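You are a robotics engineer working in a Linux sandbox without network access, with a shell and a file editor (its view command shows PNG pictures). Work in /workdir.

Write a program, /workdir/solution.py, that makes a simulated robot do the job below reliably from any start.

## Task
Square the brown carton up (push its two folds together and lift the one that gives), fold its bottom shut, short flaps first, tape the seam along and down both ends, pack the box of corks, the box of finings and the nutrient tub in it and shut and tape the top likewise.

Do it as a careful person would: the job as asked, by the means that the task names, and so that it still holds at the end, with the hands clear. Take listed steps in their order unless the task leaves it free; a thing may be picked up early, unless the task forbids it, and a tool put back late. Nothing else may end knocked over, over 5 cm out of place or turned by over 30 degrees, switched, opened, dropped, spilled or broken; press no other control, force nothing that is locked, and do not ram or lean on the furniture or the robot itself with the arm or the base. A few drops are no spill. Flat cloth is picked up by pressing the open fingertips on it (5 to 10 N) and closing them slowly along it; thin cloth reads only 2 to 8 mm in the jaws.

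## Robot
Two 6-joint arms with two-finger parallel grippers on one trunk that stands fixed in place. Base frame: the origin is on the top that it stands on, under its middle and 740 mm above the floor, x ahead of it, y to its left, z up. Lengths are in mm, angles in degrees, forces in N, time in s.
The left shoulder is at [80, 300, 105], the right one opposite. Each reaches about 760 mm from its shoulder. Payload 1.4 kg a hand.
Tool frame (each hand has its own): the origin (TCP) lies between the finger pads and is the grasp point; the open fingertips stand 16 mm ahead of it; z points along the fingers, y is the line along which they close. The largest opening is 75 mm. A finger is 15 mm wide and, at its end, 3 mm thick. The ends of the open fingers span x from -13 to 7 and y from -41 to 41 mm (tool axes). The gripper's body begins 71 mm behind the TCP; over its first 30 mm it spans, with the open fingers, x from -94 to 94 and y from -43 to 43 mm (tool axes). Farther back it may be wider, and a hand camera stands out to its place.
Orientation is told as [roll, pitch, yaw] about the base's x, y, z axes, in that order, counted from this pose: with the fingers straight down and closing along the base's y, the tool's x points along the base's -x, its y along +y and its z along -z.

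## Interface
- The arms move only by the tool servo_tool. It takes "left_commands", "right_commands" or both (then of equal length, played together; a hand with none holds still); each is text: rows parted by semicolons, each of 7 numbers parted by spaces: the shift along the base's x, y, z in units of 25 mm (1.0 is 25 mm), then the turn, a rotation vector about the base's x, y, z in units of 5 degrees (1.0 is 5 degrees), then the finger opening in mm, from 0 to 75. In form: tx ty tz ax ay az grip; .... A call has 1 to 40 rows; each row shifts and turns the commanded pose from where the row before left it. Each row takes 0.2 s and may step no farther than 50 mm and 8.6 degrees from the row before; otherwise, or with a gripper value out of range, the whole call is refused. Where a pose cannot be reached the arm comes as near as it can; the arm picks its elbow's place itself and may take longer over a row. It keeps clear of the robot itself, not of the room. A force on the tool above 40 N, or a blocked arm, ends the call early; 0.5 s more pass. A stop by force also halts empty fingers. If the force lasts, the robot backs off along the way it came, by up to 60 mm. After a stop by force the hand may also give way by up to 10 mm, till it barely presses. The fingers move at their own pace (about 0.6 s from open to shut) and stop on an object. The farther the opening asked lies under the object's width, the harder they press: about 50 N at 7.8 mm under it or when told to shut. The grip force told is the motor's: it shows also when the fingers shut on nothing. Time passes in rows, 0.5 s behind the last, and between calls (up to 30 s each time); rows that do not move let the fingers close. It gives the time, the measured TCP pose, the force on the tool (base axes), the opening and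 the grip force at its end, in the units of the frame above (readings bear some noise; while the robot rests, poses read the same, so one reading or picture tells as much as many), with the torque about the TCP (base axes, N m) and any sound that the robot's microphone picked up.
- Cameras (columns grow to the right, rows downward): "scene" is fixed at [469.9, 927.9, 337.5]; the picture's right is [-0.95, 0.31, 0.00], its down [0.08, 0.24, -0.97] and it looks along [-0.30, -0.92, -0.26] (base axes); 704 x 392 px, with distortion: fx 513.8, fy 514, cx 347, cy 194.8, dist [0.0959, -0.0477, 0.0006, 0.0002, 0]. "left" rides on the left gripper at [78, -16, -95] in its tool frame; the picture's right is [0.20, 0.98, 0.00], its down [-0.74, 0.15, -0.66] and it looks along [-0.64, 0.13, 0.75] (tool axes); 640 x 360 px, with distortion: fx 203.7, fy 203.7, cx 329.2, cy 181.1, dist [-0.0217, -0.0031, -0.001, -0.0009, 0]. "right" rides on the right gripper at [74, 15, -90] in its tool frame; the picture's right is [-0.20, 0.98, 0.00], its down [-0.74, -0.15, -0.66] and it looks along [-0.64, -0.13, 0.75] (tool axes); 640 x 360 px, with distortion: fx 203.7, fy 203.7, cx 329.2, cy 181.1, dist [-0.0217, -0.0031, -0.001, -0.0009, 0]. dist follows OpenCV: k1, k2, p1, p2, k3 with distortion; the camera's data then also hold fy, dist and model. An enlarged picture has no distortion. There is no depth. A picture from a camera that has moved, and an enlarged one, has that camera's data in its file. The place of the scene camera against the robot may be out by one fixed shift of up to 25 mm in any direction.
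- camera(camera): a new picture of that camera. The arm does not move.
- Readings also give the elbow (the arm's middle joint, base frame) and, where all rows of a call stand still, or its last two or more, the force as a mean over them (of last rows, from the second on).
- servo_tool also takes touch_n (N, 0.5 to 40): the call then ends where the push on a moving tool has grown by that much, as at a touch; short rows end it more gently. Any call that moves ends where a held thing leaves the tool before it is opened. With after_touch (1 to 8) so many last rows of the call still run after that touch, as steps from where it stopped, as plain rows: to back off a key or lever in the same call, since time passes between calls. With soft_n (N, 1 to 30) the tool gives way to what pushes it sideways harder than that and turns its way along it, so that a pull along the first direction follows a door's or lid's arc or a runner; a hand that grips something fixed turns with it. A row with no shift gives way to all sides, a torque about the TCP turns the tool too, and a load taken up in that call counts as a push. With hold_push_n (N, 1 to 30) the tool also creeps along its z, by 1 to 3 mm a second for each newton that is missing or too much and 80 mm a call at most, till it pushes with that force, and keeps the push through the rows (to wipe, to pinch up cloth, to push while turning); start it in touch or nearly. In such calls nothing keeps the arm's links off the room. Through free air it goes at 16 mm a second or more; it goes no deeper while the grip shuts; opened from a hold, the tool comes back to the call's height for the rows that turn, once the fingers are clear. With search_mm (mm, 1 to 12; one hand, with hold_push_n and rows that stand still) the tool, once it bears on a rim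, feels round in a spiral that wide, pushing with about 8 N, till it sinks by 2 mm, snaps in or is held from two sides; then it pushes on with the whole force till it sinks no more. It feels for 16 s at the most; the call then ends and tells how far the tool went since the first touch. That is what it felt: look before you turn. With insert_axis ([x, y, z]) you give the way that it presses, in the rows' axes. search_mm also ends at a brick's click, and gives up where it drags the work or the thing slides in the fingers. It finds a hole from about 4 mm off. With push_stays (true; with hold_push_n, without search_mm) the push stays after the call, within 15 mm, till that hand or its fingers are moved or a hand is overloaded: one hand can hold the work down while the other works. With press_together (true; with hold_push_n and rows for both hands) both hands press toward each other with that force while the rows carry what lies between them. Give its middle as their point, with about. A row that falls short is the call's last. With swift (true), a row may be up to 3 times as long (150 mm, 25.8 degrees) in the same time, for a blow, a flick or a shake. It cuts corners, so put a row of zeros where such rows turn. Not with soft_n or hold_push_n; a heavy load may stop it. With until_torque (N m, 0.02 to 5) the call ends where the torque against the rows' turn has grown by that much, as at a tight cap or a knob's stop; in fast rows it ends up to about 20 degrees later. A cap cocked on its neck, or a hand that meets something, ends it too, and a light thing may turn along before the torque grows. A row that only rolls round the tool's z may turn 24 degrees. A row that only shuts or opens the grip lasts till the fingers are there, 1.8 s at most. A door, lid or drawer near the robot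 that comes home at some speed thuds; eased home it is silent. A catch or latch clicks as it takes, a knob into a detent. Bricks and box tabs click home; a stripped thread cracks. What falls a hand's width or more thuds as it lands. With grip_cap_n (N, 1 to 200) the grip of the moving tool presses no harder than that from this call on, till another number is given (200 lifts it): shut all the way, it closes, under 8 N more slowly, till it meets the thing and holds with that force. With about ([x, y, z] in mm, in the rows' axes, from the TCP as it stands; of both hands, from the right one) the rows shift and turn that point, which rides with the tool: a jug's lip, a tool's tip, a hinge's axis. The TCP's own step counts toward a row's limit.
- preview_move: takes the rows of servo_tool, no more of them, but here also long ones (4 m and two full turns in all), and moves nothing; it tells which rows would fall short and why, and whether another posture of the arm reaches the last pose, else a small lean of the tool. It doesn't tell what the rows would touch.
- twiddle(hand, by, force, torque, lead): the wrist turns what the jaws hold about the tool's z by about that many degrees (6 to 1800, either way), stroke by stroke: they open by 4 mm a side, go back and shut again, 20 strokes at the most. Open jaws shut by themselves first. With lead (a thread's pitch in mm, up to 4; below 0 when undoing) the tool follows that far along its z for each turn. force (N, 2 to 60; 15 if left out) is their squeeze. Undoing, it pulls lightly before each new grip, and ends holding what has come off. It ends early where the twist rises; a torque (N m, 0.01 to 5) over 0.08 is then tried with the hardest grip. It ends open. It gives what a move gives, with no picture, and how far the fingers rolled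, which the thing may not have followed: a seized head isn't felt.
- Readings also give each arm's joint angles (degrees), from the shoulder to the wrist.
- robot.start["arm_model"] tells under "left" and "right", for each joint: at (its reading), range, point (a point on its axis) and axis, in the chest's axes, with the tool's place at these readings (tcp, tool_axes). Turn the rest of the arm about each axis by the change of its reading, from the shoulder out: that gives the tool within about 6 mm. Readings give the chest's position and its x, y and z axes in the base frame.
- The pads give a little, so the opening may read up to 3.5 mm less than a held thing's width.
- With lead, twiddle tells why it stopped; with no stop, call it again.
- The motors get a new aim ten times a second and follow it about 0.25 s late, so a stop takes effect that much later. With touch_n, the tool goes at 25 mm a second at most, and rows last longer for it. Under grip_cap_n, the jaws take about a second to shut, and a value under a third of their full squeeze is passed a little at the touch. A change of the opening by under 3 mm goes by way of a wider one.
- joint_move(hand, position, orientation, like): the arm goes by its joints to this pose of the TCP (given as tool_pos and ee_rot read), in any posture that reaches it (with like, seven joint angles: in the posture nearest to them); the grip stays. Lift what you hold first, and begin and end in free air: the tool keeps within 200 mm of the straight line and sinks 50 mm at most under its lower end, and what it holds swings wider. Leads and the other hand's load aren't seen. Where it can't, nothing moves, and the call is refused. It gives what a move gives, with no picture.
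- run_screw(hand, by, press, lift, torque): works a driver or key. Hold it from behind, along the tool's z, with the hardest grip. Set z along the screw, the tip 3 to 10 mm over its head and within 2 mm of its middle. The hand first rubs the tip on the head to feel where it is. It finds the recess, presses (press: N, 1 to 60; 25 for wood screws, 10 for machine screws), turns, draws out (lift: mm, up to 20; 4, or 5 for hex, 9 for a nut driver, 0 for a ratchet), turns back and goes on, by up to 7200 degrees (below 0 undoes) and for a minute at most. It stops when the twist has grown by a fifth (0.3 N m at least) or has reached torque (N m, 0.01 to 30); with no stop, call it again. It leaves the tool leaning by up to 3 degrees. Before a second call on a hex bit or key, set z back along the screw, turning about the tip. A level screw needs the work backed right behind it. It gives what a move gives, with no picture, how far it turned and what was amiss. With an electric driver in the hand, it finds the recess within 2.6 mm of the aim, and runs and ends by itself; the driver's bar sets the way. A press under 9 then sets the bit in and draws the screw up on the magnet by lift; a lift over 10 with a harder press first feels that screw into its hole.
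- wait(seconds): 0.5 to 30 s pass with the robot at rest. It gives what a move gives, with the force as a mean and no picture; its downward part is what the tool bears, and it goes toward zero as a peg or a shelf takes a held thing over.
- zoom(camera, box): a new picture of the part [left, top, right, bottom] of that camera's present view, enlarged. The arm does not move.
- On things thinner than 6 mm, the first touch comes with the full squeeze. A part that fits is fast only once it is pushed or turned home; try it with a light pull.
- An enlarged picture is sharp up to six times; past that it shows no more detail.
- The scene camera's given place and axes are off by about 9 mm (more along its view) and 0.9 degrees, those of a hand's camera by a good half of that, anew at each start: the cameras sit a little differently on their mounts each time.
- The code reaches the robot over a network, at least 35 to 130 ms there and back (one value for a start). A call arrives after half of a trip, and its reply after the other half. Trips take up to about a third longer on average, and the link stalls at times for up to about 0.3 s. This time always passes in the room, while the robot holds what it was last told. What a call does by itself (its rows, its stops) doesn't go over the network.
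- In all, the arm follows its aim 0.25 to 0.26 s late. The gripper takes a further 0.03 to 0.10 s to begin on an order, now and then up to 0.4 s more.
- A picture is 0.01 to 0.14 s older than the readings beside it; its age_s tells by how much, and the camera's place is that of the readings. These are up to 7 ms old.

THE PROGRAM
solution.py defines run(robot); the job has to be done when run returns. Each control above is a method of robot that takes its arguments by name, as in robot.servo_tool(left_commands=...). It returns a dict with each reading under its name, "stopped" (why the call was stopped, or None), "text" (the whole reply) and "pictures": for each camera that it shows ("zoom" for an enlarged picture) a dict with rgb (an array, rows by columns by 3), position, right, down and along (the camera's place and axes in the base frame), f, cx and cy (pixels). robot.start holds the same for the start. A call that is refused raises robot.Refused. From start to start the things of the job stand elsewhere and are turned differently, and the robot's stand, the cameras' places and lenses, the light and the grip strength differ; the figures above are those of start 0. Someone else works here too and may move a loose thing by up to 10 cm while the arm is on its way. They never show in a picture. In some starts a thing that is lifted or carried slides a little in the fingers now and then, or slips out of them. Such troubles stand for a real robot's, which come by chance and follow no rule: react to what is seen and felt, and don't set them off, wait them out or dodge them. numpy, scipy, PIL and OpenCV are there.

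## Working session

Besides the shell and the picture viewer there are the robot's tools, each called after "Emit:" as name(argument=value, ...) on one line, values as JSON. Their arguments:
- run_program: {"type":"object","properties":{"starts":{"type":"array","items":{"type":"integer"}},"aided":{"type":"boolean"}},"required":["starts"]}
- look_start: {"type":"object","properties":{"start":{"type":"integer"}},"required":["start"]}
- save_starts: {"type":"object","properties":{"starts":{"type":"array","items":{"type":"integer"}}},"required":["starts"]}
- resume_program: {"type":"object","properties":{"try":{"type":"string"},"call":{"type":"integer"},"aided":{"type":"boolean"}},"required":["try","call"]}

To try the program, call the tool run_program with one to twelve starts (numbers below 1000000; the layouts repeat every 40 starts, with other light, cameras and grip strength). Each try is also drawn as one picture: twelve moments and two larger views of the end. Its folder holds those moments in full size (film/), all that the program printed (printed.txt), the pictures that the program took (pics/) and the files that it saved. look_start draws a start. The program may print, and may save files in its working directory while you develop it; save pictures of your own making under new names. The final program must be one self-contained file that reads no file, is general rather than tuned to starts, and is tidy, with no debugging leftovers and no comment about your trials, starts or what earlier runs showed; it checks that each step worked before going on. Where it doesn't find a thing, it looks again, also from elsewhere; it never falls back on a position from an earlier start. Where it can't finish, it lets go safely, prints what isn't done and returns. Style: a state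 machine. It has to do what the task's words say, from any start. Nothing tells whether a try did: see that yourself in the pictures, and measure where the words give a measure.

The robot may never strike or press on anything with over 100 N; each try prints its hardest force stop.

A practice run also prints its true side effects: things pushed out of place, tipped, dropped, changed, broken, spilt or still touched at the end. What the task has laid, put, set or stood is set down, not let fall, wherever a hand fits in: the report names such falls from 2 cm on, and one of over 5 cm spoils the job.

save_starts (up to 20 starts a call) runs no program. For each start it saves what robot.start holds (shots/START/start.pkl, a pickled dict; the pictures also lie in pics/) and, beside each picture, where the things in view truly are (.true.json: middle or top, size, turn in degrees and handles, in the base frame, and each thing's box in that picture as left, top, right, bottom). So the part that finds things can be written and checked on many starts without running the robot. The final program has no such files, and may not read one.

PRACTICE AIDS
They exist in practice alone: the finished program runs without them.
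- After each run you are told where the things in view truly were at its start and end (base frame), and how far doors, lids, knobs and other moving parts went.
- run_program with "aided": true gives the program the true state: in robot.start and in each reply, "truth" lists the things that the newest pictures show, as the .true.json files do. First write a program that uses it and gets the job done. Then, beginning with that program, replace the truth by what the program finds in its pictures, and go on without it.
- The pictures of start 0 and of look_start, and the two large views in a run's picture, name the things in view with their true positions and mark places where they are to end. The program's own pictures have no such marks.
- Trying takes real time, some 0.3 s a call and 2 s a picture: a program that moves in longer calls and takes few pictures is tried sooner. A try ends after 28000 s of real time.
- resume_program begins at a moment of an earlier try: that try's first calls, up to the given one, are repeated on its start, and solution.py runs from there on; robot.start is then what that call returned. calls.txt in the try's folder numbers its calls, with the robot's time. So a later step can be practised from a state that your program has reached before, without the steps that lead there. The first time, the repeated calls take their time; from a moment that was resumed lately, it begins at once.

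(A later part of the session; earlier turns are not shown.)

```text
truly, at the start (base frame, mm): brown carton middle [370.0, 43.0, 14.0], turned 85.0 degrees; box of corks middle [510.0, -173.0, 31.0], turned 88.0 degrees; brown carton inside top [414.0, 39.0, 91.0], turned 85.0 degrees; box of finings middle [129.0, -119.0, 34.0], turned 137.0 degrees; nutrient tub middle [391.0, -195.0, 44.0], turned 150.0 degrees; brown carton back wall middle [382.0, 193.0, 23.0], turned to 178.0 degrees (shut 90.0, open 0.0); brown carton right bottom flap middle [470.0, 220.0, 16.0], turned to -0.0 degrees (shut 90.0, open 0.0); brown carton back bottom flap middle [471.0, 185.0, 23.0], turned to 0.0 degrees (shut 90.0, open 0.0); brown carton back top flap middle [294.0, 200.0, 23.0], turned to 0.0 degrees (shut 90.0, open 0.0); packing board middle [330.0, 182.0, 6.0], turned 89.0 degrees; red tape gun middle [332.0, 495.0, 41.0], turned -176.0 degrees; brown carton front bottom flap middle [458.0, 36.0, 14.0], turned to 0.0 degrees (shut 90.0, open 0.0); brown carton left wall middle [367.0, 8.0, 20.0], turned to 2.0 degrees (shut 90.0, open 0.0); brown carton left bottom flap middle [451.0, 1.0, 20.0], turned to 0.0 degrees (shut 90.0, open 0.0); brown carton left top flap middle [282.0, 15.0, 20.0], turned to 0.0 degrees (shut 90.0, open 0.0)
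truly, at the end (base frame, mm): brown carton middle [298.0, 124.0, 64.0], turned 10.0 degrees; red tape gun middle [329.0, 497.0, 41.0], turned -176.0 degrees; packing board middle [329.0, 182.0, 6.0], turned 89.0 degrees; brown carton front top flap middle [305.0, 86.0, 115.0], turned to 90.1 degrees (shut 90.0, open 0.0); brown carton right top flap middle [387.0, 60.0, 111.0], turned to 90.4 degrees (shut 90.0, open 0.0); brown carton left top flap middle [242.0, 37.0, 111.0], turned to 90.0 degrees (shut 90.0, open 0.0); brown carton right wall middle [424.0, 69.0, 64.0], turned to 87.6 degrees (shut 90.0, open 0.0); brown carton back top flap middle [324.0, 11.0, 115.0], turned to 90.3 degrees (shut 90.0, open 0.0); brown carton back wall middle [331.0, -26.0, 64.0], turned to 92.4 degrees (shut 90.0, open 0.0); brown carton right bottom flap middle [387.0, 60.0, 17.0], turned to 89.7 degrees (shut 90.0, open 0.0); brown carton left wall middle [204.0, 28.0, 64.0], turned to 87.6 degrees (shut 90.0, open 0.0); brown carton back bottom flap middle [324.0, 11.0, 14.0], turned to 90.0 degrees (shut 90.0, open 0.0)
truly, parts that move: brown carton back wall turns from 90 (shut) to 0 (open) degrees: 178 at the start, 45 to 178 on the way, 92.4 at the end; brown carton right bottom flap turns from 90 (shut) to 0 (open) degrees: -0 at the start, -0 to 147.3 on the way, 89.7 at the end; brown carton back bottom flap turns from 90 (shut) to 0 (open) degrees: 0 at the start, -1.8 to 90.3 on the way, 90 at the end; brown carton back top flap turns from 90 (shut) to 0 (open) degrees: 0 at the start, -1.3 to 90.3 on the way, 90.3 at the end; brown carton front bottom flap turns from 90 (shut) to 0 (open) degrees: 0 at the start, -0.6 to 90.4 on the way, 90 at the end; brown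 carton left wall turns from 90 (shut) to 0 (open) degrees: 2 at the start, 2 to 135 on the way, 87.6 at the end; brown carton left bottom flap turns from 90 (shut) to 0 (open) degrees: 0 at the start, 0 to 148.1 on the way, 89.7 at the end; brown carton left top flap turns from 90 (shut) to 0 (open) degrees: 0 at the start, -1.4 to 117.5 on the way, 90 at the end
pack: a move ended early (stopped in row 1 (right hand): the held thing left the tool; the commanded pose is now the measured one)
The job is done.

start 5011: the program ran to its end; ended at 1375 s after 689 calls; force stops 0; side effects: none; picture: runs/074_start5011/film.png
truly, at the start (base frame, mm): brown carton middle [348.0, -25.0, 14.0], turned 89.0 degrees; box of corks middle [232.0, -215.0, 37.0], turned -86.0 degrees; brown carton inside top [392.0, -26.0, 91.0], turned 89.0 degrees; box of finings middle [322.0, -229.0, 40.0], turned 103.0 degrees; nutrient tub middle [421.0, -181.0, 44.0], turned -148.0 degrees; red tape gun middle [329.0, 363.0, 41.0], turned -176.0 degrees; brown carton right bottom flap middle [435.0, 159.0, 16.0], turned to -0.0 degrees (shut 90.0, open 0.0); brown carton right wall middle [350.0, 160.0, 16.0], turned to 2.0 degrees (shut 90.0, open 0.0); brown carton back wall middle [350.0, 125.0, 23.0], turned to 178.0 degrees (shut 90.0, open 0.0); brown carton back bottom flap middle [438.0, 124.0, 23.0], turned to 0.0 degrees (shut 90.0, open 0.0); brown carton right top flap middle [265.0, 161.0, 16.0], turned to -0.0 degrees (shut 90.0, open 0.0); brown carton back top flap middle [261.0, 126.0, 23.0], turned to 0.0 degrees (shut 90.0, open 0.0); brown carton left bottom flap middle [432.0, -61.0, 20.0], turned to 0.0 degrees (shut 90.0, open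 0.0); brown carton left wall middle [347.0, -60.0, 20.0], turned to 2.0 degrees (shut 90.0, open 0.0); packing board middle [329.0, 50.0, 6.0], turned 89.0 degrees; brown carton left top flap middle [262.0, -59.0, 20.0], turned to 0.0 degrees (shut 90.0, open 0.0)
truly, at the end (base frame, mm): brown carton middle [300.0, 136.0, 64.0], turned 11.0 degrees; red tape gun middle [330.0, 364.0, 41.0], turned -175.0 degrees; brown carton front top flap middle [308.0, 98.0, 115.0], turned to 90.2 degrees (shut 90.0, open 0.0); brown carton right top flap middle [391.0, 74.0, 108.0], turned to 94.4 degrees (shut 90.0, open 0.0); brown carton left top flap middle [245.0, 48.0, 111.0], turned to 90.0 degrees (shut 90.0, open 0.0); brown carton right wall middle [428.0, 83.0, 64.0], turned to 87.8 degrees (shut 90.0, open 0.0); brown carton back top flap middle [328.0, 24.0, 115.0], turned to 90.3 degrees (shut 90.0, open 0.0); brown carton left wall middle [208.0, 39.0, 64.0], turned to 87.8 degrees (shut 90.0, open 0.0); packing board middle [328.0, 50.0, 6.0], turned 89.0 degrees; brown carton back wall middle [336.0, -14.0, 64.0], turned to 92.2 degrees (shut 90.0, open 0.0)
truly, parts that move: brown carton right bottom flap turns from 90 (shut) to 0 (open) degrees: -0 at the start, -0 to 146.2 on the way, 89.7 at the end; brown carton right wall turns from 90 (shut) to 0 (open) degrees: 2 at the start, 2 to 135 on the way, 87.8 at the end; brown carton back wall turns from 90 (shut) to 0 (open) degrees: 178 at the start, 45 to 178 on the way, 92.2 at the end; brown carton back bottom flap turns from 90 (shut) to 0 (open) degrees: 0 at the start, -1 to 90.3 on the way, 90 at the end; brown carton right top flap turns from 90 (shut) to 0 (open) degrees: -0 at the start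, -0 to 155.4 on the way, 94.4 at the end; brown carton back top flap turns from 90 (shut) to 0 (open) degrees: 0 at the start, -1.1 to 90.5 on the way, 90.3 at the end; brown carton left bottom flap turns from 90 (shut) to 0 (open) degrees: 0 at the start, 0 to 148.5 on the way, 89.7 at the end; brown carton left wall turns from 90 (shut) to 0 (open) degrees: 2 at the start, 2 to 135 on the way, 87.8 at the end
The job is done.

start 5031: the program ran to its end; ended at 1220 s after 625 calls; force stops 0; side effects: none; picture: runs/074_start5031/film.png
truly, at the start (base frame, mm): brown carton middle [326.0, 77.0, 14.0], turned 90.0 degrees; box of corks middle [212.0, -121.0, 37.0], turned 110.0 degrees; brown carton inside top [370.0, 77.0, 91.0], turned 90.0 degrees; box of finings middle [307.0, -154.0, 40.0], turned 18.0 degrees; nutrient tub middle [459.0, -146.0, 44.0], turned 126.0 degrees; brown carton right bottom flap middle [411.0, 262.0, 16.0], turned to -0.0 degrees (shut 90.0, open 0.0); brown carton back bottom flap middle [415.0, 227.0, 23.0], turned to 0.0 degrees (shut 90.0, open 0.0); brown carton right wall middle [326.0, 263.0, 16.0], turned to 2.0 degrees (shut 90.0, open 0.0); brown carton back wall middle [326.0, 227.0, 23.0], turned to 178.0 degrees (shut 90.0, open 0.0); packing board middle [326.0, 215.0, 6.0], turned 90.0 degrees; brown carton right top flap middle [241.0, 262.0, 16.0], turned to -0.0 degrees (shut 90.0, open 0.0); brown carton back top flap middle [237.0, 227.0, 23.0], turned to 0.0 degrees (shut 90.0, open 0.0); brown carton front bottom flap middle [414.0, 77.0, 14.0], turned to 0.0 degrees (shut 90.0, open 0.0); red tape gun middle [325.0, 527.0, 41.0], turned -175.0 degrees; brown carton left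 bottom flap middle [410.0, 42.0, 20.0], turned to 0.0 degrees (shut 90.0, open 0.0); brown carton left wall middle [325.0, 42.0, 20.0], turned to 2.0 degrees (shut 90.0, open 0.0)
truly, at the end (base frame, mm): brown carton middle [300.0, 130.0, 64.0], turned 13.0 degrees; packing board middle [326.0, 215.0, 6.0], turned 90.0 degrees; brown carton front top flap middle [308.0, 92.0, 115.0], turned to 90.2 degrees (shut 90.0, open 0.0); red tape gun middle [323.0, 529.0, 41.0], turned -175.0 degrees; brown carton right top flap middle [392.0, 70.0, 111.0], turned to 90.0 degrees (shut 90.0, open 0.0); brown carton front bottom flap middle [308.0, 92.0, 14.0], turned to 90.0 degrees (shut 90.0, open 0.0); brown carton right wall middle [429.0, 79.0, 64.0], turned to 87.5 degrees (shut 90.0, open 0.0); brown carton back top flap middle [331.0, 18.0, 115.0], turned to 90.3 degrees (shut 90.0, open 0.0); brown carton right bottom flap middle [392.0, 70.0, 17.0], turned to 89.7 degrees (shut 90.0, open 0.0); brown carton left wall middle [211.0, 31.0, 64.0], turned to 87.5 degrees (shut 90.0, open 0.0); brown carton back wall middle [340.0, -19.0, 64.0], turned to 92.5 degrees (shut 90.0, open 0.0); brown carton back bottom flap middle [331.0, 18.0, 14.0], turned to 90.0 degrees (shut 90.0, open 0.0)
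truly, parts that move: brown carton right bottom flap turns from 90 (shut) to 0 (open) degrees: -0 at the start, -0 to 148.4 on the way, 89.7 at the end; brown carton back bottom flap turns from 90 (shut) to 0 (open) degrees: 0 at the start, -1.4 to 90.3 on the way, 90 at the end; brown carton right wall turns from 90 (shut) to 0 (open) degrees: 2 at the start, 2 to 135 on the way, 87.5 at the end; brown carton back wall turns from 90 (shut) to 0 (open) degrees: 178 at the start, 45 to 178 on the way, 92.5 at the end; brown carton right top flap turns from 90 (shut) to 0 (open) degrees: -0 at the start, -0 to 146.5 on the way, 90 at the end; brown carton back top flap turns from 90 (shut) to 0 (open) degrees: 0 at the start, 0 to 90.3 on the way, 90.3 at the end; brown carton front bottom flap turns from 90 (shut) to 0 (open) degrees: 0 at the start, -0.3 to 90.4 on the way, 90 at the end; brown carton left bottom flap turns from 90 (shut) to 0 (open) degrees: 0 at the start, 0 to 147.5 on the way, 89.7 at the end
The job is done.

start 5032: the program ran to its end; ended at 1290 s after 623 calls; force stops 0; side effects: none; picture: runs/074_start5032/film.png
truly, at the start (base frame, mm): brown carton middle [348.0, 84.0, 14.0], turned 91.0 degrees; box of corks middle [220.0, -69.0, 37.0], turned -166.0 degrees; brown carton inside top [393.0, 85.0, 91.0], turned 91.0 degrees; box of finings middle [271.0, -209.0, 40.0], turned -100.0 degrees; nutrient tub middle [456.0, -94.0, 44.0], turned 101.0 degrees; brown carton back bottom flap middle [435.0, 235.0, 23.0], turned to 0.0 degrees (shut 90.0, open 0.0); brown carton back wall middle [346.0, 234.0, 23.0], turned to 178.0 degrees (shut 90.0, open 0.0); brown carton back top flap middle [257.0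, 232.0, 23.0], turned to 0.0 degrees (shut 90.0, open 0.0); packing board middle [327.0, 159.0, 6.0], turned 91.0 degrees; red tape gun middle [319.0, 471.0, 41.0], turned -174.0 degrees; brown carton front bottom flap middle [437.0, 85.0, 14.0], turned to 0.0 degrees (shut 90.0, open 0.0); brown carton left bottom flap middle [434.0, 50.0, 20.0], turned to 0.0 degrees (shut 90.0, open 0.0); brown carton left wall middle [349.0, 49.0, 20.0], turned to 2.0 degrees (shut 90.0, open 0.0); brown carton left top flap middle [264.0, 47.0, 20.0], turned to 0.0 degrees (shut 90.0, open 0.0)
truly, at the end (base frame, mm): brown carton middle [303.0, 131.0, 64.0], turned 9.0 degrees; red tape gun middle [320.0, 475.0, 41.0], turned -174.0 degrees; brown carton front top flap middle [309.0, 93.0, 115.0], turned to 90.2 degrees (shut 90.0, open 0.0); packing board middle [327.0, 159.0, 6.0], turned 91.0 degrees; brown carton right top flap middle [391.0, 67.0, 110.0], turned to 91.5 degrees (shut 90.0, open 0.0); brown carton left top flap middle [245.0, 45.0, 111.0], turned to 90.0 degrees (shut 90.0, open 0.0); brown carton right wall middle [428.0, 74.0, 64.0], turned to 87.8 degrees (shut 90.0, open 0.0); brown carton back top flap middle [327.0, 18.0, 115.0], turned to 90.3 degrees (shut 90.0, open 0.0); brown carton left wall middle [208.0, 37.0, 64.0], turned to 87.8 degrees (shut 90.0, open 0.0); brown carton back wall middle [333.0, -20.0, 64.0], turned to 92.2 degrees (shut 90.0, open 0.0); brown carton back bottom flap middle [327.0, 18.0, 14.0], turned to 90.0 degrees (shut 90.0, open 0.0)
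truly, parts that move: brown carton back bottom flap turns from 90 (shut) to 0 (open) degrees: 0 at the start, -1.2 to 90.3 on the way, 90 at the end; brown carton back wall turns from 90 (shut) to 0 (open) degrees: 178 at the start, 45 to 178 on the way, 92.2 at the end; brown carton back top flap turns from 90 (shut) to 0 (open) degrees: 0 at the start, -1.1 to 90.3 on the way, 90.3 at the end; brown carton front bottom flap turns from 90 (shut) to 0 (open) degrees: 0 at the start, 0 to 90.4 on the way, 90 at the end; brown carton left bottom flap turns from 90 (shut) to 0 (open) degrees: 0 at the start, 0 to 147.9 on the way, 89.7 at the end; brown carton left wall turns from 90 (shut) to 0 (open) degrees: 2 at the start, 2 to 135 on the way, 87.8 at the end; brown carton left top flap turns from 90 (shut) to 0 (open) degrees: 0 at the start, -1.2 to 115.7 on the way, 90 at the end; brown carton front top flap turns from 90 (shut) to 0 (open) degrees: 0 at the start, -1 to 90.5 on the way, 90.2 at the end
The job is done.

start 5033: the program ran to its end; ended at 1252 s after 630 calls; force stops 0; side effects: none; picture: runs/074_start5033/film.png
truly, at the start (base frame, mm): brown carton middle [339.0, 55.0, 14.0], turned 90.0 degrees; box of corks middle [213.0, -135.0, 37.0], turned -168.0 degrees; brown carton inside top [384.0, 54.0, 91.0], turned 90.0 degrees; box of finings middle [330.0, -266.0, 40.0], turned 91.0 degrees; nutrient tub middle [433.0, -224.0, 44.0], turned -13.0 degrees; brown carton back bottom flap middle [429.0, 204.0, 23.0], turned to 0.0 degrees (shut 90.0, open 0.0); brown carton back wall middle [341.0, 205.0, 23.0], turned to 178.0 degrees (shut 90.0, open 0.0); red tape gun middle [319.0, 443.0, 41.0], turned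 -175.0 degrees; brown carton back top flap middle [252.0, 205.0, 23.0], turned to 0.0 degrees (shut 90.0, open 0.0); packing board middle [320.0, 130.0, 6.0], turned 90.0 degrees; brown carton front bottom flap middle [428.0, 54.0, 14.0], turned to 0.0 degrees (shut 90.0, open 0.0); brown carton left bottom flap middle [424.0, 19.0, 20.0], turned to 0.0 degrees (shut 90.0, open 0.0); brown carton left wall middle [339.0, 20.0, 20.0], turned to 2.0 degrees (shut 90.0, open 0.0); brown carton front top flap middle [250.0, 56.0, 14.0], turned to 0.0 degrees (shut 90.0, open 0.0); brown carton left top flap middle [254.0, 20.0, 20.0], turned to 0.0 degrees (shut 90.0, open 0.0)
truly, at the end (base frame, mm): brown carton middle [295.0, 138.0, 64.0], turned 14.0 degrees; red tape gun middle [318.0, 446.0, 41.0], turned -175.0 degrees; brown carton front top flap middle [304.0, 101.0, 115.0], turned to 90.1 degrees (shut 90.0, open 0.0); brown carton right top flap middle [388.0, 80.0, 111.0], turned to 90.0 degrees (shut 90.0, open 0.0); packing board middle [320.0, 130.0, 6.0], turned 90.0 degrees; brown carton left top flap middle [244.0, 47.0, 111.0], turned to 90.0 degrees (shut 90.0, open 0.0); brown carton right wall middle [425.0, 91.0, 64.0], turned to 87.8 degrees (shut 90.0, open 0.0); brown carton back top flap middle [328.0, 27.0, 115.0], turned to 90.3 degrees (shut 90.0, open 0.0); brown carton left wall middle [208.0, 37.0, 64.0], turned to 87.8 degrees (shut 90.0, open 0.0); brown carton back wall middle [337.0, -10.0, 64.0], turned to 92.2 degrees (shut 90.0, open 0.0)
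truly, parts that move: brown carton back bottom flap turns from 90 (shut) to 0 (open) degrees: 0 at the start, -1.2 to 90.3 on the way, 90 at the end; brown carton back wall turns from 90 (shut) to 0 (open) degrees: 178 at the start, 45 to 178 on the way, 92.2 at the end; brown carton back top flap turns from 90 (shut) to 0 (open) degrees: 0 at the start, -1.3 to 90.4 on the way, 90.3 at the end; brown carton front bottom flap turns from 90 (shut) to 0 (open) degrees: 0 at the start, 0 to 90.4 on the way, 90 at the end; brown carton left bottom flap turns from 90 (shut) to 0 (open) degrees: 0 at the start, 0 to 148.1 on the way, 89.7 at the end; brown carton left wall turns from 90 (shut) to 0 (open) degrees: 2 at the start, 2 to 135 on the way, 87.8 at the end; brown carton front top flap turns from 90 (shut) to 0 (open) degrees: 0 at the start, 0 to 90.3 on the way, 90.1 at the end; brown carton left top flap turns from 90 (shut) to 0 (open) degrees: 0 at the start, -1.4 to 116.5 on the way, 90 at the end
The job is done.

start 5037: the program ran to its end; ended at 1317 s after 671 calls; force stops 0; side effects: none; picture: runs/074_start5037/film.png
truly, at the start (base frame, mm): brown carton middle [341.0, -15.0, 14.0], turned 91.0 degrees; box of corks middle [372.0, -169.0, 37.0], turned -176.0 degrees; brown carton inside top [385.0, -15.0, 91.0], turned 91.0 degrees; box of finings middle [350.0, -272.0, 40.0], turned 170.0 degrees; nutrient tub middle [441.0, -267.0, 44.0], turned 15.0 degrees; red tape gun middle [310.0, 372.0, 41.0], turned -174.0 degrees; brown carton right bottom flap middle [422.0, 171.0, 16.0], turned to -0.0 degrees (shut 90.0, open 0.0); brown carton right wall middle [337.0, 170.0, 16.0], turned to 2.0 degrees (shut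 90.0, open 0.0); brown carton back bottom flap middle [427.0, 136.0, 23.0], turned to 0.0 degrees (shut 90.0, open 0.0); brown carton back wall middle [338.0, 135.0, 23.0], turned to 178.0 degrees (shut 90.0, open 0.0); brown carton back top flap middle [249.0, 133.0, 23.0], turned to 0.0 degrees (shut 90.0, open 0.0); brown carton left bottom flap middle [426.0, -49.0, 20.0], turned to 0.0 degrees (shut 90.0, open 0.0); brown carton left wall middle [341.0, -50.0, 20.0], turned to 2.0 degrees (shut 90.0, open 0.0); packing board middle [319.0, 59.0, 6.0], turned 91.0 degrees; brown carton left top flap middle [256.0, -52.0, 20.0], turned to 0.0 degrees (shut 90.0, open 0.0); brown carton front bottom flap middle [429.0, -14.0, 14.0], turned to 0.0 degrees (shut 90.0, open 0.0)
truly, at the end (base frame, mm): brown carton middle [304.0, 120.0, 64.0], turned 8.0 degrees; red tape gun middle [309.0, 372.0, 41.0], turned -175.0 degrees; brown carton front top flap middle [310.0, 83.0, 115.0], turned to 90.2 degrees (shut 90.0, open 0.0); brown carton right top flap middle [391.0, 53.0, 111.0], turned to 90.4 degrees (shut 90.0, open 0.0); brown carton left top flap middle [245.0, 36.0, 111.0], turned to 90.0 degrees (shut 90.0, open 0.0); brown carton front bottom flap middle [310.0, 83.0, 14.0], turned to 90.0 degrees (shut 90.0, open 0.0); brown carton right wall middle [429.0, 60.0, 64.0], turned to 87.5 degrees (shut 90.0, open 0.0); brown carton back top flap middle [326.0, 7.0, 115.0], turned to 90.3 degrees (shut 90.0, open 0.0); brown carton back wall middle [331.0, -31.0, 64.0], turned to 92.5 degrees (shut 90.0, open 0.0); packing board middle [319.0, 59.0, 6.0], turned 91.0 degrees; brown carton left wall middle [207.0, 29.0, 64.0], turned to 87.5 degrees (shut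 90.0, open 0.0)
truly, parts that move: brown carton right bottom flap turns from 90 (shut) to 0 (open) degrees: -0 at the start, -0 to 147.9 on the way, 89.7 at the end; brown carton right wall turns from 90 (shut) to 0 (open) degrees: 2 at the start, 2 to 135 on the way, 87.5 at the end; brown carton back bottom flap turns from 90 (shut) to 0 (open) degrees: 0 at the start, -1 to 90.3 on the way, 90 at the end; brown carton back wall turns from 90 (shut) to 0 (open) degrees: 178 at the start, 45 to 178 on the way, 92.5 at the end; brown carton back top flap turns from 90 (shut) to 0 (open) degrees: 0 at the start, -1 to 90.3 on the way, 90.3 at the end; brown carton left bottom flap turns from 90 (shut) to 0 (open) degrees: 0 at the start, 0 to 148.1 on the way, 89.7 at the end; brown carton left wall turns from 90 (shut) to 0 (open) degrees: 2 at the start, 2 to 135 on the way, 87.5 at the end; brown carton left top flap turns from 90 (shut) to 0 (open) degrees: 0 at the start, 0 to 116.2 on the way, 90 at the end
The job is done.

start 5038: the program ran to its end; ended at 1363 s after 701 calls; force stops 0; side effects: none; picture: runs/074_start5038/film.png
truly, at the start (base frame, mm): box of corks middle [353.0, -77.0, 37.0], turned 176.0 degrees; brown carton inside top [383.0, 103.0, 91.0], turned 76.0 degrees; box of finings middle [125.0, -111.0, 18.0], turned 97.0 degrees; nutrient tub middle [475.0, -180.0, 44.0], turned -153.0 degrees; brown carton back wall middle [376.0, 259.0, 23.0], turned to 178.0 degrees (shut 90.0, open 0.0); brown carton back bottom flap middle [462.0, 238.0, 23.0], turned to 0.0 degrees (shut 90.0, open 0.0); brown carton back top flap middle [290.0, 281.0, 23.0], turned to 0.0 degrees (shut 90.0, open 0.0);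 packing board middle [333.0, 193.0, 6.0], turned 91.0 degrees; brown carton front bottom flap middle [426.0, 93.0, 14.0], turned to 0.0 degrees (shut 90.0, open 0.0); brown carton front top flap middle [253.0, 135.0, 14.0], turned to 0.0 degrees (shut 90.0, open 0.0); red tape gun middle [321.0, 506.0, 41.0], turned -174.0 degrees; brown carton left wall middle [331.0, 80.0, 20.0], turned to 2.0 degrees (shut 90.0, open 0.0); brown carton left bottom flap middle [414.0, 59.0, 20.0], turned to 0.0 degrees (shut 90.0, open 0.0); brown carton left top flap middle [249.0, 100.0, 20.0], turned to 0.0 degrees (shut 90.0, open 0.0)
truly, at the end (base frame, mm): brown carton middle [299.0, 127.0, 64.0], turned 13.0 degrees; packing board middle [332.0, 193.0, 6.0], turned 91.0 degrees; brown carton front top flap middle [308.0, 90.0, 115.0], turned to 90.2 degrees (shut 90.0, open 0.0); red tape gun middle [327.0, 514.0, 41.0], turned -170.0 degrees; brown carton right top flap middle [392.0, 67.0, 111.0], turned to 90.3 degrees (shut 90.0, open 0.0); brown carton left top flap middle [247.0, 38.0, 111.0], turned to 90.0 degrees (shut 90.0, open 0.0); brown carton front bottom flap middle [308.0, 90.0, 14.0], turned to 90.0 degrees (shut 90.0, open 0.0); brown carton right wall middle [428.0, 77.0, 64.0], turned to 87.5 degrees (shut 90.0, open 0.0); brown carton back top flap middle [331.0, 16.0, 115.0], turned to 90.3 degrees (shut 90.0, open 0.0); brown carton back wall middle [339.0, -22.0, 64.0], turned to 92.5 degrees (shut 90.0, open 0.0); brown carton left wall middle [210.0, 28.0, 64.0], turned to 87.5 degrees (shut 90.0, open 0.0)
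truly, parts that move: brown carton back wall turns from 90 (shut) to 0 (open) degrees: 178 at the start, 45 to 178 on the way, 92.5 at the end; brown carton back bottom flap turns from 90 (shut) to 0 (open) degrees: 0 at the start, -1.1 to 90.3 on the way, 90 at the end; brown carton back top flap turns from 90 (shut) to 0 (open) degrees: 0 at the start, -0.2 to 90.3 on the way, 90.3 at the end; brown carton front bottom flap turns from 90 (shut) to 0 (open) degrees: 0 at the start, -0.1 to 90.4 on the way, 90 at the end; brown carton front top flap turns from 90 (shut) to 0 (open) degrees: 0 at the start, -0.1 to 90.4 on the way, 90.2 at the end; brown carton left wall turns from 90 (shut) to 0 (open) degrees: 2 at the start, 2 to 135 on the way, 87.5 at the end; brown carton left bottom flap turns from 90 (shut) to 0 (open) degrees: 0 at the start, 0 to 148 on the way, 89.7 at the end; brown carton left top flap turns from 90 (shut) to 0 (open) degrees: 0 at the start, -1.1 to 117.5 on the way, 90 at the end
take_gun: the tape gun has slid toward the fingertips
return_gun: a move ended early (stopped in row 1 (left hand): the held thing left the tool; the commanded pose is now the measured one)
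The job is done.

start 5004: the program ran to its end; ended at 1420 s after 704 calls; force stops 0; side effects: none; picture: runs/074_start5004/film.png
truly, at the start (base frame, mm): brown carton middle [351.0, 89.0, 14.0], turned 88.0 degrees; box of corks middle [195.0, -210.0, 37.0], turned -132.0 degrees; brown carton inside top [396.0, 87.0, 91.0], turned 88.0 degrees; box of finings middle [321.0, -211.0, 40.0], turned -127.0 degrees; nutrient tub middle [272.0, -82.0, 44.0], turned 13.0 degrees; brown carton back wall middle [357.0, 239.0, 23.0], turned to 178.0 degrees (shut 90.0, open 0.0); brown carton back bottom flap middle [446.0, 235.0, 23.0], turned to 0.0 degrees (shut 90.0, open 0.0); brown carton back top flap middle [269.0, 243.0, 23.0], turned to 0.0 degrees (shut 90.0, open 0.0); packing board middle [334.0, 165.0, 6.0], turned 88.0 degrees; red tape gun middle [344.0, 478.0, 41.0], turned -177.0 degrees; brown carton front bottom flap middle [440.0, 85.0, 14.0], turned to 0.0 degrees (shut 90.0, open 0.0); brown carton left wall middle [350.0, 54.0, 20.0], turned to 2.0 degrees (shut 90.0, open 0.0); brown carton front top flap middle [262.0, 93.0, 14.0], turned to 0.0 degrees (shut 90.0, open 0.0); brown carton left bottom flap middle [435.0, 50.0, 20.0], turned to 0.0 degrees (shut 90.0, open 0.0); brown carton left top flap middle [265.0, 58.0, 20.0], turned to 0.0 degrees (shut 90.0, open 0.0)
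truly, at the end (base frame, mm): brown carton middle [299.0, 132.0, 64.0], turned 12.0 degrees; red tape gun middle [342.0, 478.0, 41.0], turned -177.0 degrees; brown carton front top flap middle [307.0, 95.0, 115.0], turned to 90.2 degrees (shut 90.0, open 0.0); packing board middle [334.0, 165.0, 6.0], turned 88.0 degrees; brown carton right top flap middle [391.0, 71.0, 111.0], turned to 90.4 degrees (shut 90.0, open 0.0); brown carton left top flap middle [246.0, 44.0, 111.0], turned to 90.0 degrees (shut 90.0, open 0.0); brown carton right wall middle [428.0, 80.0, 64.0], turned to 87.5 degrees (shut 90.0, open 0.0); brown carton back top flap middle [329.0, 21.0, 115.0], turned to 90.3 degrees (shut 90.0, open 0.0); brown carton left wall middle [209.0, 35.0, 64.0], turned to 87.5 degrees (shut 90.0, open 0.0); brown carton back wall middle [337.0, -17.0, 64.0], turned to 92.5 degrees (shut 90.0, open 0.0)
truly, parts that move: brown carton back wall turns from 90 (shut) to 0 (open) degrees: 178 at the start, 45 to 178 on the way, 92.5 at the end; brown carton back bottom flap turns from 90 (shut) to 0 (open) degrees: 0 at the start, -1.3 to 90.3 on the way, 90 at the end; brown carton back top flap turns from 90 (shut) to 0 (open) degrees: 0 at the start, -0.4 to 90.3 on the way, 90.3 at the end; brown carton front bottom flap turns from 90 (shut) to 0 (open) degrees: 0 at the start, 0 to 90.4 on the way, 90 at the end; brown carton left wall turns from 90 (shut) to 0 (open) degrees: 2 at the start, 2 to 135 on the way, 87.5 at the end; brown carton front top flap turns from 90 (shut) to 0 (open) degrees: 0 at the start, 0 to 90.4 on the way, 90.2 at the end; brown carton left bottom flap turns from 90 (shut) to 0 (open) degrees: 0 at the start, 0 to 148 on the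 way, 89.7 at the end; brown carton left top flap turns from 90 (shut) to 0 (open) degrees: 0 at the start, -3.8 to 116.8 on the way, 90 at the end
take_gun: the tape gun is not to be seen
seek_gun: a move ended early (stopped in row 1 (left hand): the held thing left the tool; the commanded pose is now the measured one)
The job is done.

start 5019: the program ran to its end; ended at 1268 s after 630 calls; force stops 0; side effects: none; picture: runs/074_start5019/film.png
truly, at the start (base frame, mm): brown carton middle [353.0, 193.0, 14.0], turned 91.0 degrees; box of corks middle [380.0, -130.0, 37.0], turned 83.0 degrees; brown carton inside top [397.0, 194.0, 91.0], turned 91.0 degrees; box of finings middle [147.0, -72.0, 35.0], turned -132.0 degrees; nutrient tub middle [352.0, 27.0, 44.0], turned 7.0 degrees; brown carton back bottom flap middle [438.0, 345.0, 23.0], turned to 0.0 degrees (shut 90.0, open 0.0); brown carton back wall middle [349.0, 342.0, 23.0], turned to 178.0 degrees (shut 90.0, open 0.0); packing board middle [331.0, 267.0, 6.0], turned 91.0 degrees; brown carton front bottom flap middle [441.0, 195.0, 14.0], turned to 0.0 degrees (shut 90.0, open 0.0); brown carton left bottom flap middle [438.0, 160.0, 20.0], turned to 0.0 degrees (shut 90.0, open 0.0); brown carton left wall middle [354.0, 157.0, 20.0], turned to 2.0 degrees (shut 90.0, open 0.0); brown carton back top flap middle [260.0, 340.0, 23.0], turned to 0.0 degrees (shut 90.0, open 0.0); brown carton front top flap middle [264.0, 190.0, 14.0], turned to 0.0 degrees (shut 90.0, open 0.0); brown carton left top flap middle [269.0, 155.0, 20.0], turned to 0.0 degrees (shut 90.0, open 0.0); red tape gun middle [319.0, 580.0, 41.0], turned -174.0 degrees
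truly, at the end (base frame, mm): brown carton middle [301.0, 129.0, 64.0], turned 11.0 degrees; packing board middle [330.0, 267.0, 6.0], turned 91.0 degrees; brown carton front top flap middle [308.0, 91.0, 115.0], turned to 90.1 degrees (shut 90.0, open 0.0); brown carton right top flap middle [391.0, 66.0, 111.0], turned to 90.0 degrees (shut 90.0, open 0.0); brown carton front bottom flap middle [308.0, 91.0, 14.0], turned to 90.0 degrees (shut 90.0, open 0.0); red tape gun middle [317.0, 580.0, 41.0], turned -174.0 degrees; brown carton right wall middle [428.0, 75.0, 64.0], turned to 87.6 degrees (shut 90.0, open 0.0); brown carton back top flap middle [328.0, 16.0, 115.0], turned to 90.3 degrees (shut 90.0, open 0.0); brown carton back wall middle [335.0, -21.0, 64.0], turned to 92.4 degrees (shut 90.0, open 0.0); brown carton left wall middle [208.0, 33.0, 64.0], turned to 87.6 degrees (shut 90.0, open 0.0); brown carton back bottom flap middle [328.0, 16.0, 14.0], turned to 90.0 degrees (shut 90.0, open 0.0)
truly, parts that move: brown carton back bottom flap turns from 90 (shut) to 0 (open) degrees: 0 at the start, -1.3 to 90.3 on the way, 90 at the end; brown carton back wall turns from 90 (shut) to 0 (open) degrees: 178 at the start, 45 to 178 on the way, 92.4 at the end; brown carton front bottom flap turns from 90 (shut) to 0 (open) degrees: 0 at the start, -0.2 to 90.4 on the way, 90 at the end; brown carton left bottom flap turns from 90 (shut) to 0 (open) degrees: 0 at the start, 0 to 147.6 on the way, 89.7 at the end; brown carton left wall turns from 90 (shut) to 0 (open) degrees: 2 at the start, 2 to 135 on the way, 87.6 at the end; brown carton back top flap turns from 90 (shut) to 0 (open) degrees: 0 at the start, -0.5 to 90.3 on the way, 90.3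 at the end; brown carton front top flap turns from 90 (shut) to 0 (open) degrees: 0 at the start, -0.2 to 90.4 on the way, 90.1 at the end; brown carton left top flap turns from 90 (shut) to 0 (open) degrees: 0 at the start, -3 to 116.9 on the way, 90 at the end
The job is done.
```

```bash
cd /workdir; grep -c "out of reach" runs/074*/log.txt | tr '\n' ' ' | sed 's/runs.074_start//g;s/.log.txt//g'; echo; for s in 5007 5004; do grep -B5 -A22 "PRINT! take_gun" runs/074_start$s/log.txt | sed 's/ |.*//;s/ real.*//' | cut -c1-110; echo; done; grep -B12 -A3 "PRINT! return_gun" runs/074_start5038/log.txt | sed 's/ |.*//' | cut -c1-110
```

```text
5004:0 5007:0 5009:0 5011:0 5018:0 5019:0 5031:0 5032:0 5033:0 5035:0 5037:0 5038:0 
  588 reach_for:1582 L(388 476 66) e(1 0 1) r(0 0 0) w56.1
    # refit_item 0.59 d(0 -1 0) s0.59 0s
  591 reach_for:1594 L(384 475 19) e(-2 0 -1) r(0 0 0) w56.1
  592 fetch_gun:1707 L(386 476 19) e(0 0 -1) r(0 0 0) w21.8
  593 fetch_gun:1713 L(386 480 128) e(-2 3 8) r(1 0 0) w0.0
PRINT! take_gun: the tape gun is not to be seen
== 596 seek_gun t=1172
   >> stopped in row 1 (left hand): the held thing left the tool; the commanded pose is now the measured one
  601 take_stock:451 R(378 51 120) e(2 -7 -5) r(-2 0 -1) w74.6 F(0 0 -13) f(2 -2 14)
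  601 free_hand:1514 L(384 478 129) e(0 0 0) r(0 0 0) w0.0
PRINT! seek_gun: a move ended early (stopped in row 1 (left hand): the held thing left the tool; the commanded
== 602 recover t=1178
  604 free_hand:1514 L(387 479 132) e(2 1 3) r(0 -1 0) w0.0
  605 free_hand:1525 L(308 321 211) e(1 1 1) r(0 0 0) w74.9
  606 free_hand:1514 R(382 51 124) e(4 0 4) r(0 -1 0) w74.9
  607 free_hand:1519 R(378 40 154) e(4 4 2) r(1 -1 0) w74.9
  608 free_hand:1519 R(370 21 184) e(1 1 2) r(0 0 0) w74.9
  609 free_hand:1519 R(366 9 210) e(1 1 0) r(0 0 0) w74.9
  610 free_hand:1525 R(306 -320 209) e(-1 0 -2) r(0 0 0) w74.9
== 610 seek_all t=1193
  611 inspect:1395 L(253 145 272) e(1 1 -2) r(0 0 0) w74.9
  612 inspect:1395 R(218 -100 271) e(1 0 0) r(0 0 0) w74.9
  616 inspect:1395 L(328 171 207) e(0 0 -2) r(0 0 0) w74.9
  617 inspect:1395 R(387 -139 240) e(-1 1 0) r(0 0 0) w74.9
    # find_carton (324 50 115) y10.2 o92 f(51 105 54 92) s0.53 3s
  621 inspect:1395 L(409 402 188) e(-5 0 -2) r(0 1 0) w74.9
  624 inspect:1395 L(320 511 162) e(0 1 0) r(0 0 1) w74.9
  627 inspect:1395 L(227 478 191) e(0 4 -2) r(1 0 0) w74.9

  534 reach_for:1582 L(375 499 64) e(-1 1 -1) r(0 0 0) w56.1
    # refit_item 0.61 d(0 0 0) s0.58 0s
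  537 reach_for:1594 L(374 500 20) e(-2 1 0) r(0 1 0) w56.1
  538 fetch_gun:1707 L(375 500 19) e(-1 2 -1) r(0 0 0) w21.8
  539 fetch_gun:1713 L(373 501 129) e(-4 2 9) r(1 0 0) w0.0
PRINT! take_gun: the tape gun is not to be seen
== 542 seek_gun t=1105
   >> stopped in row 1 (left hand): the held thing left the tool; the commanded pose is now the measured one
  547 take_stock:451 R(381 54 119) e(4 -6 -6) r(-2 0 -1) w75.0 F(0 0 -13) f(3 -1 13)
  547 free_hand:1514 L(372 499 129) e(0 0 0) r(0 0 0) w0.0
PRINT! seek_gun: a move ended early (stopped in row 1 (left hand): the held thing left the tool; the commanded
== 548 recover t=1111
  550 free_hand:1514 L(372 499 129) e(0 0 0) r(0 0 0) w0.0
  551 free_hand:1525 L(308 319 211) e(1 -1 0) r(0 0 0) w75.0
  552 free_hand:1514 R(383 55 123) e(2 1 4) r(1 0 0) w75.0
  553 free_hand:1519 R(381 43 153) e(4 5 3) r(1 -1 0) w75.0
  554 free_hand:1519 R(374 25 181) e(2 2 0) r(0 0 0) w75.0
  555 free_hand:1519 R(370 11 208) e(2 1 0) r(0 0 0) w75.0
  556 free_hand:1525 R(306 -320 210) e(-1 0 0) r(0 0 0) w75.0
== 556 seek_all t=1127
  557 inspect:1395 L(247 161 286) e(0 1 -1) r(0 0 0) w75.0
  558 inspect:1395 R(189 -92 288) e(-1 0 0) r(0 0 0) w75.0
  562 inspect:1395 L(334 185 236) e(0 0 -1) r(0 0 0) w75.0
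  563 inspect:1395 R(345 -116 236) e(1 0 1) r(0 0 0) w75.0
    # find_carton (325 52 115) y11.5 o92 f(50 0 54 98) s0.51 3s
  567 inspect:1395 L(359 411 163) e(0 2 0) r(0 0 0) w75.0
  570 inspect:1395 L(302 526 192) e(0 1 -1) r(0 0 0) w75.0
  573 inspect:1395 L(243 478 210) e(0 1 -1) r(0 0 0) w75.0

  627 tape_far_end:2091 L(436 82 64) e(0 1 0) r(0 0 0) w21.9 F(-7 -2 0) f(7 2 -2)
  628 tape_far_end:2091 L(436 81 54) e(-1 0 0) r(0 0 0) w21.9 F(-7 -2 0) f(7 1 -2)
  629 tape_far_end:2094 L(434 83 49) e(-2 1 -6) r(1 0 -1) w21.9 F(-7 -2 0) f(11 2 -5)
  630 tape_far_end:2094 L(433 82 52) e(-4 1 -7) r(0 2 1) w21.9 F(-7 -2 0) f(12 2 -5)
  631 tape_far_end:2097 L(447 83 54) e(3 0 -2) r(0 -1 0) w21.9
  632 tape_far_end:2098 L(469 112 158) e(2 2 2) r(0 -1 -1) w21.9
== 633 return_gun t=1238 real 2166 352MB
  634 return_gun:2103 R(363 -91 160) e(-1 0 0) r(0 0 0) w60.0
  635 lay_gun:1722 L(167 536 116) e(-7 0 6) r(0 2 0) w0.0
    # fit_held_gun 174 35 24 s0.47 0s
   >> stopped in row 1 (left hand): the held thing left the tool; the commanded pose is now the measured one
  640 lay_gun:1726 L(173 545 88) e(-5 -2 4) r(0 1 0) w0.0
PRINT! return_gun: a move ended early (stopped in row 1 (left hand): the held thing left the tool; the command
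== 641 recover t=1252 real 2194 352MB
  643 free_hand:1514 L(350 531 100) e(0 0 0) r(0 0 0) w0.0
  644 free_hand:1525 L(308 319 210) e(1 -1 0) r(0 0 0) w75.0
```

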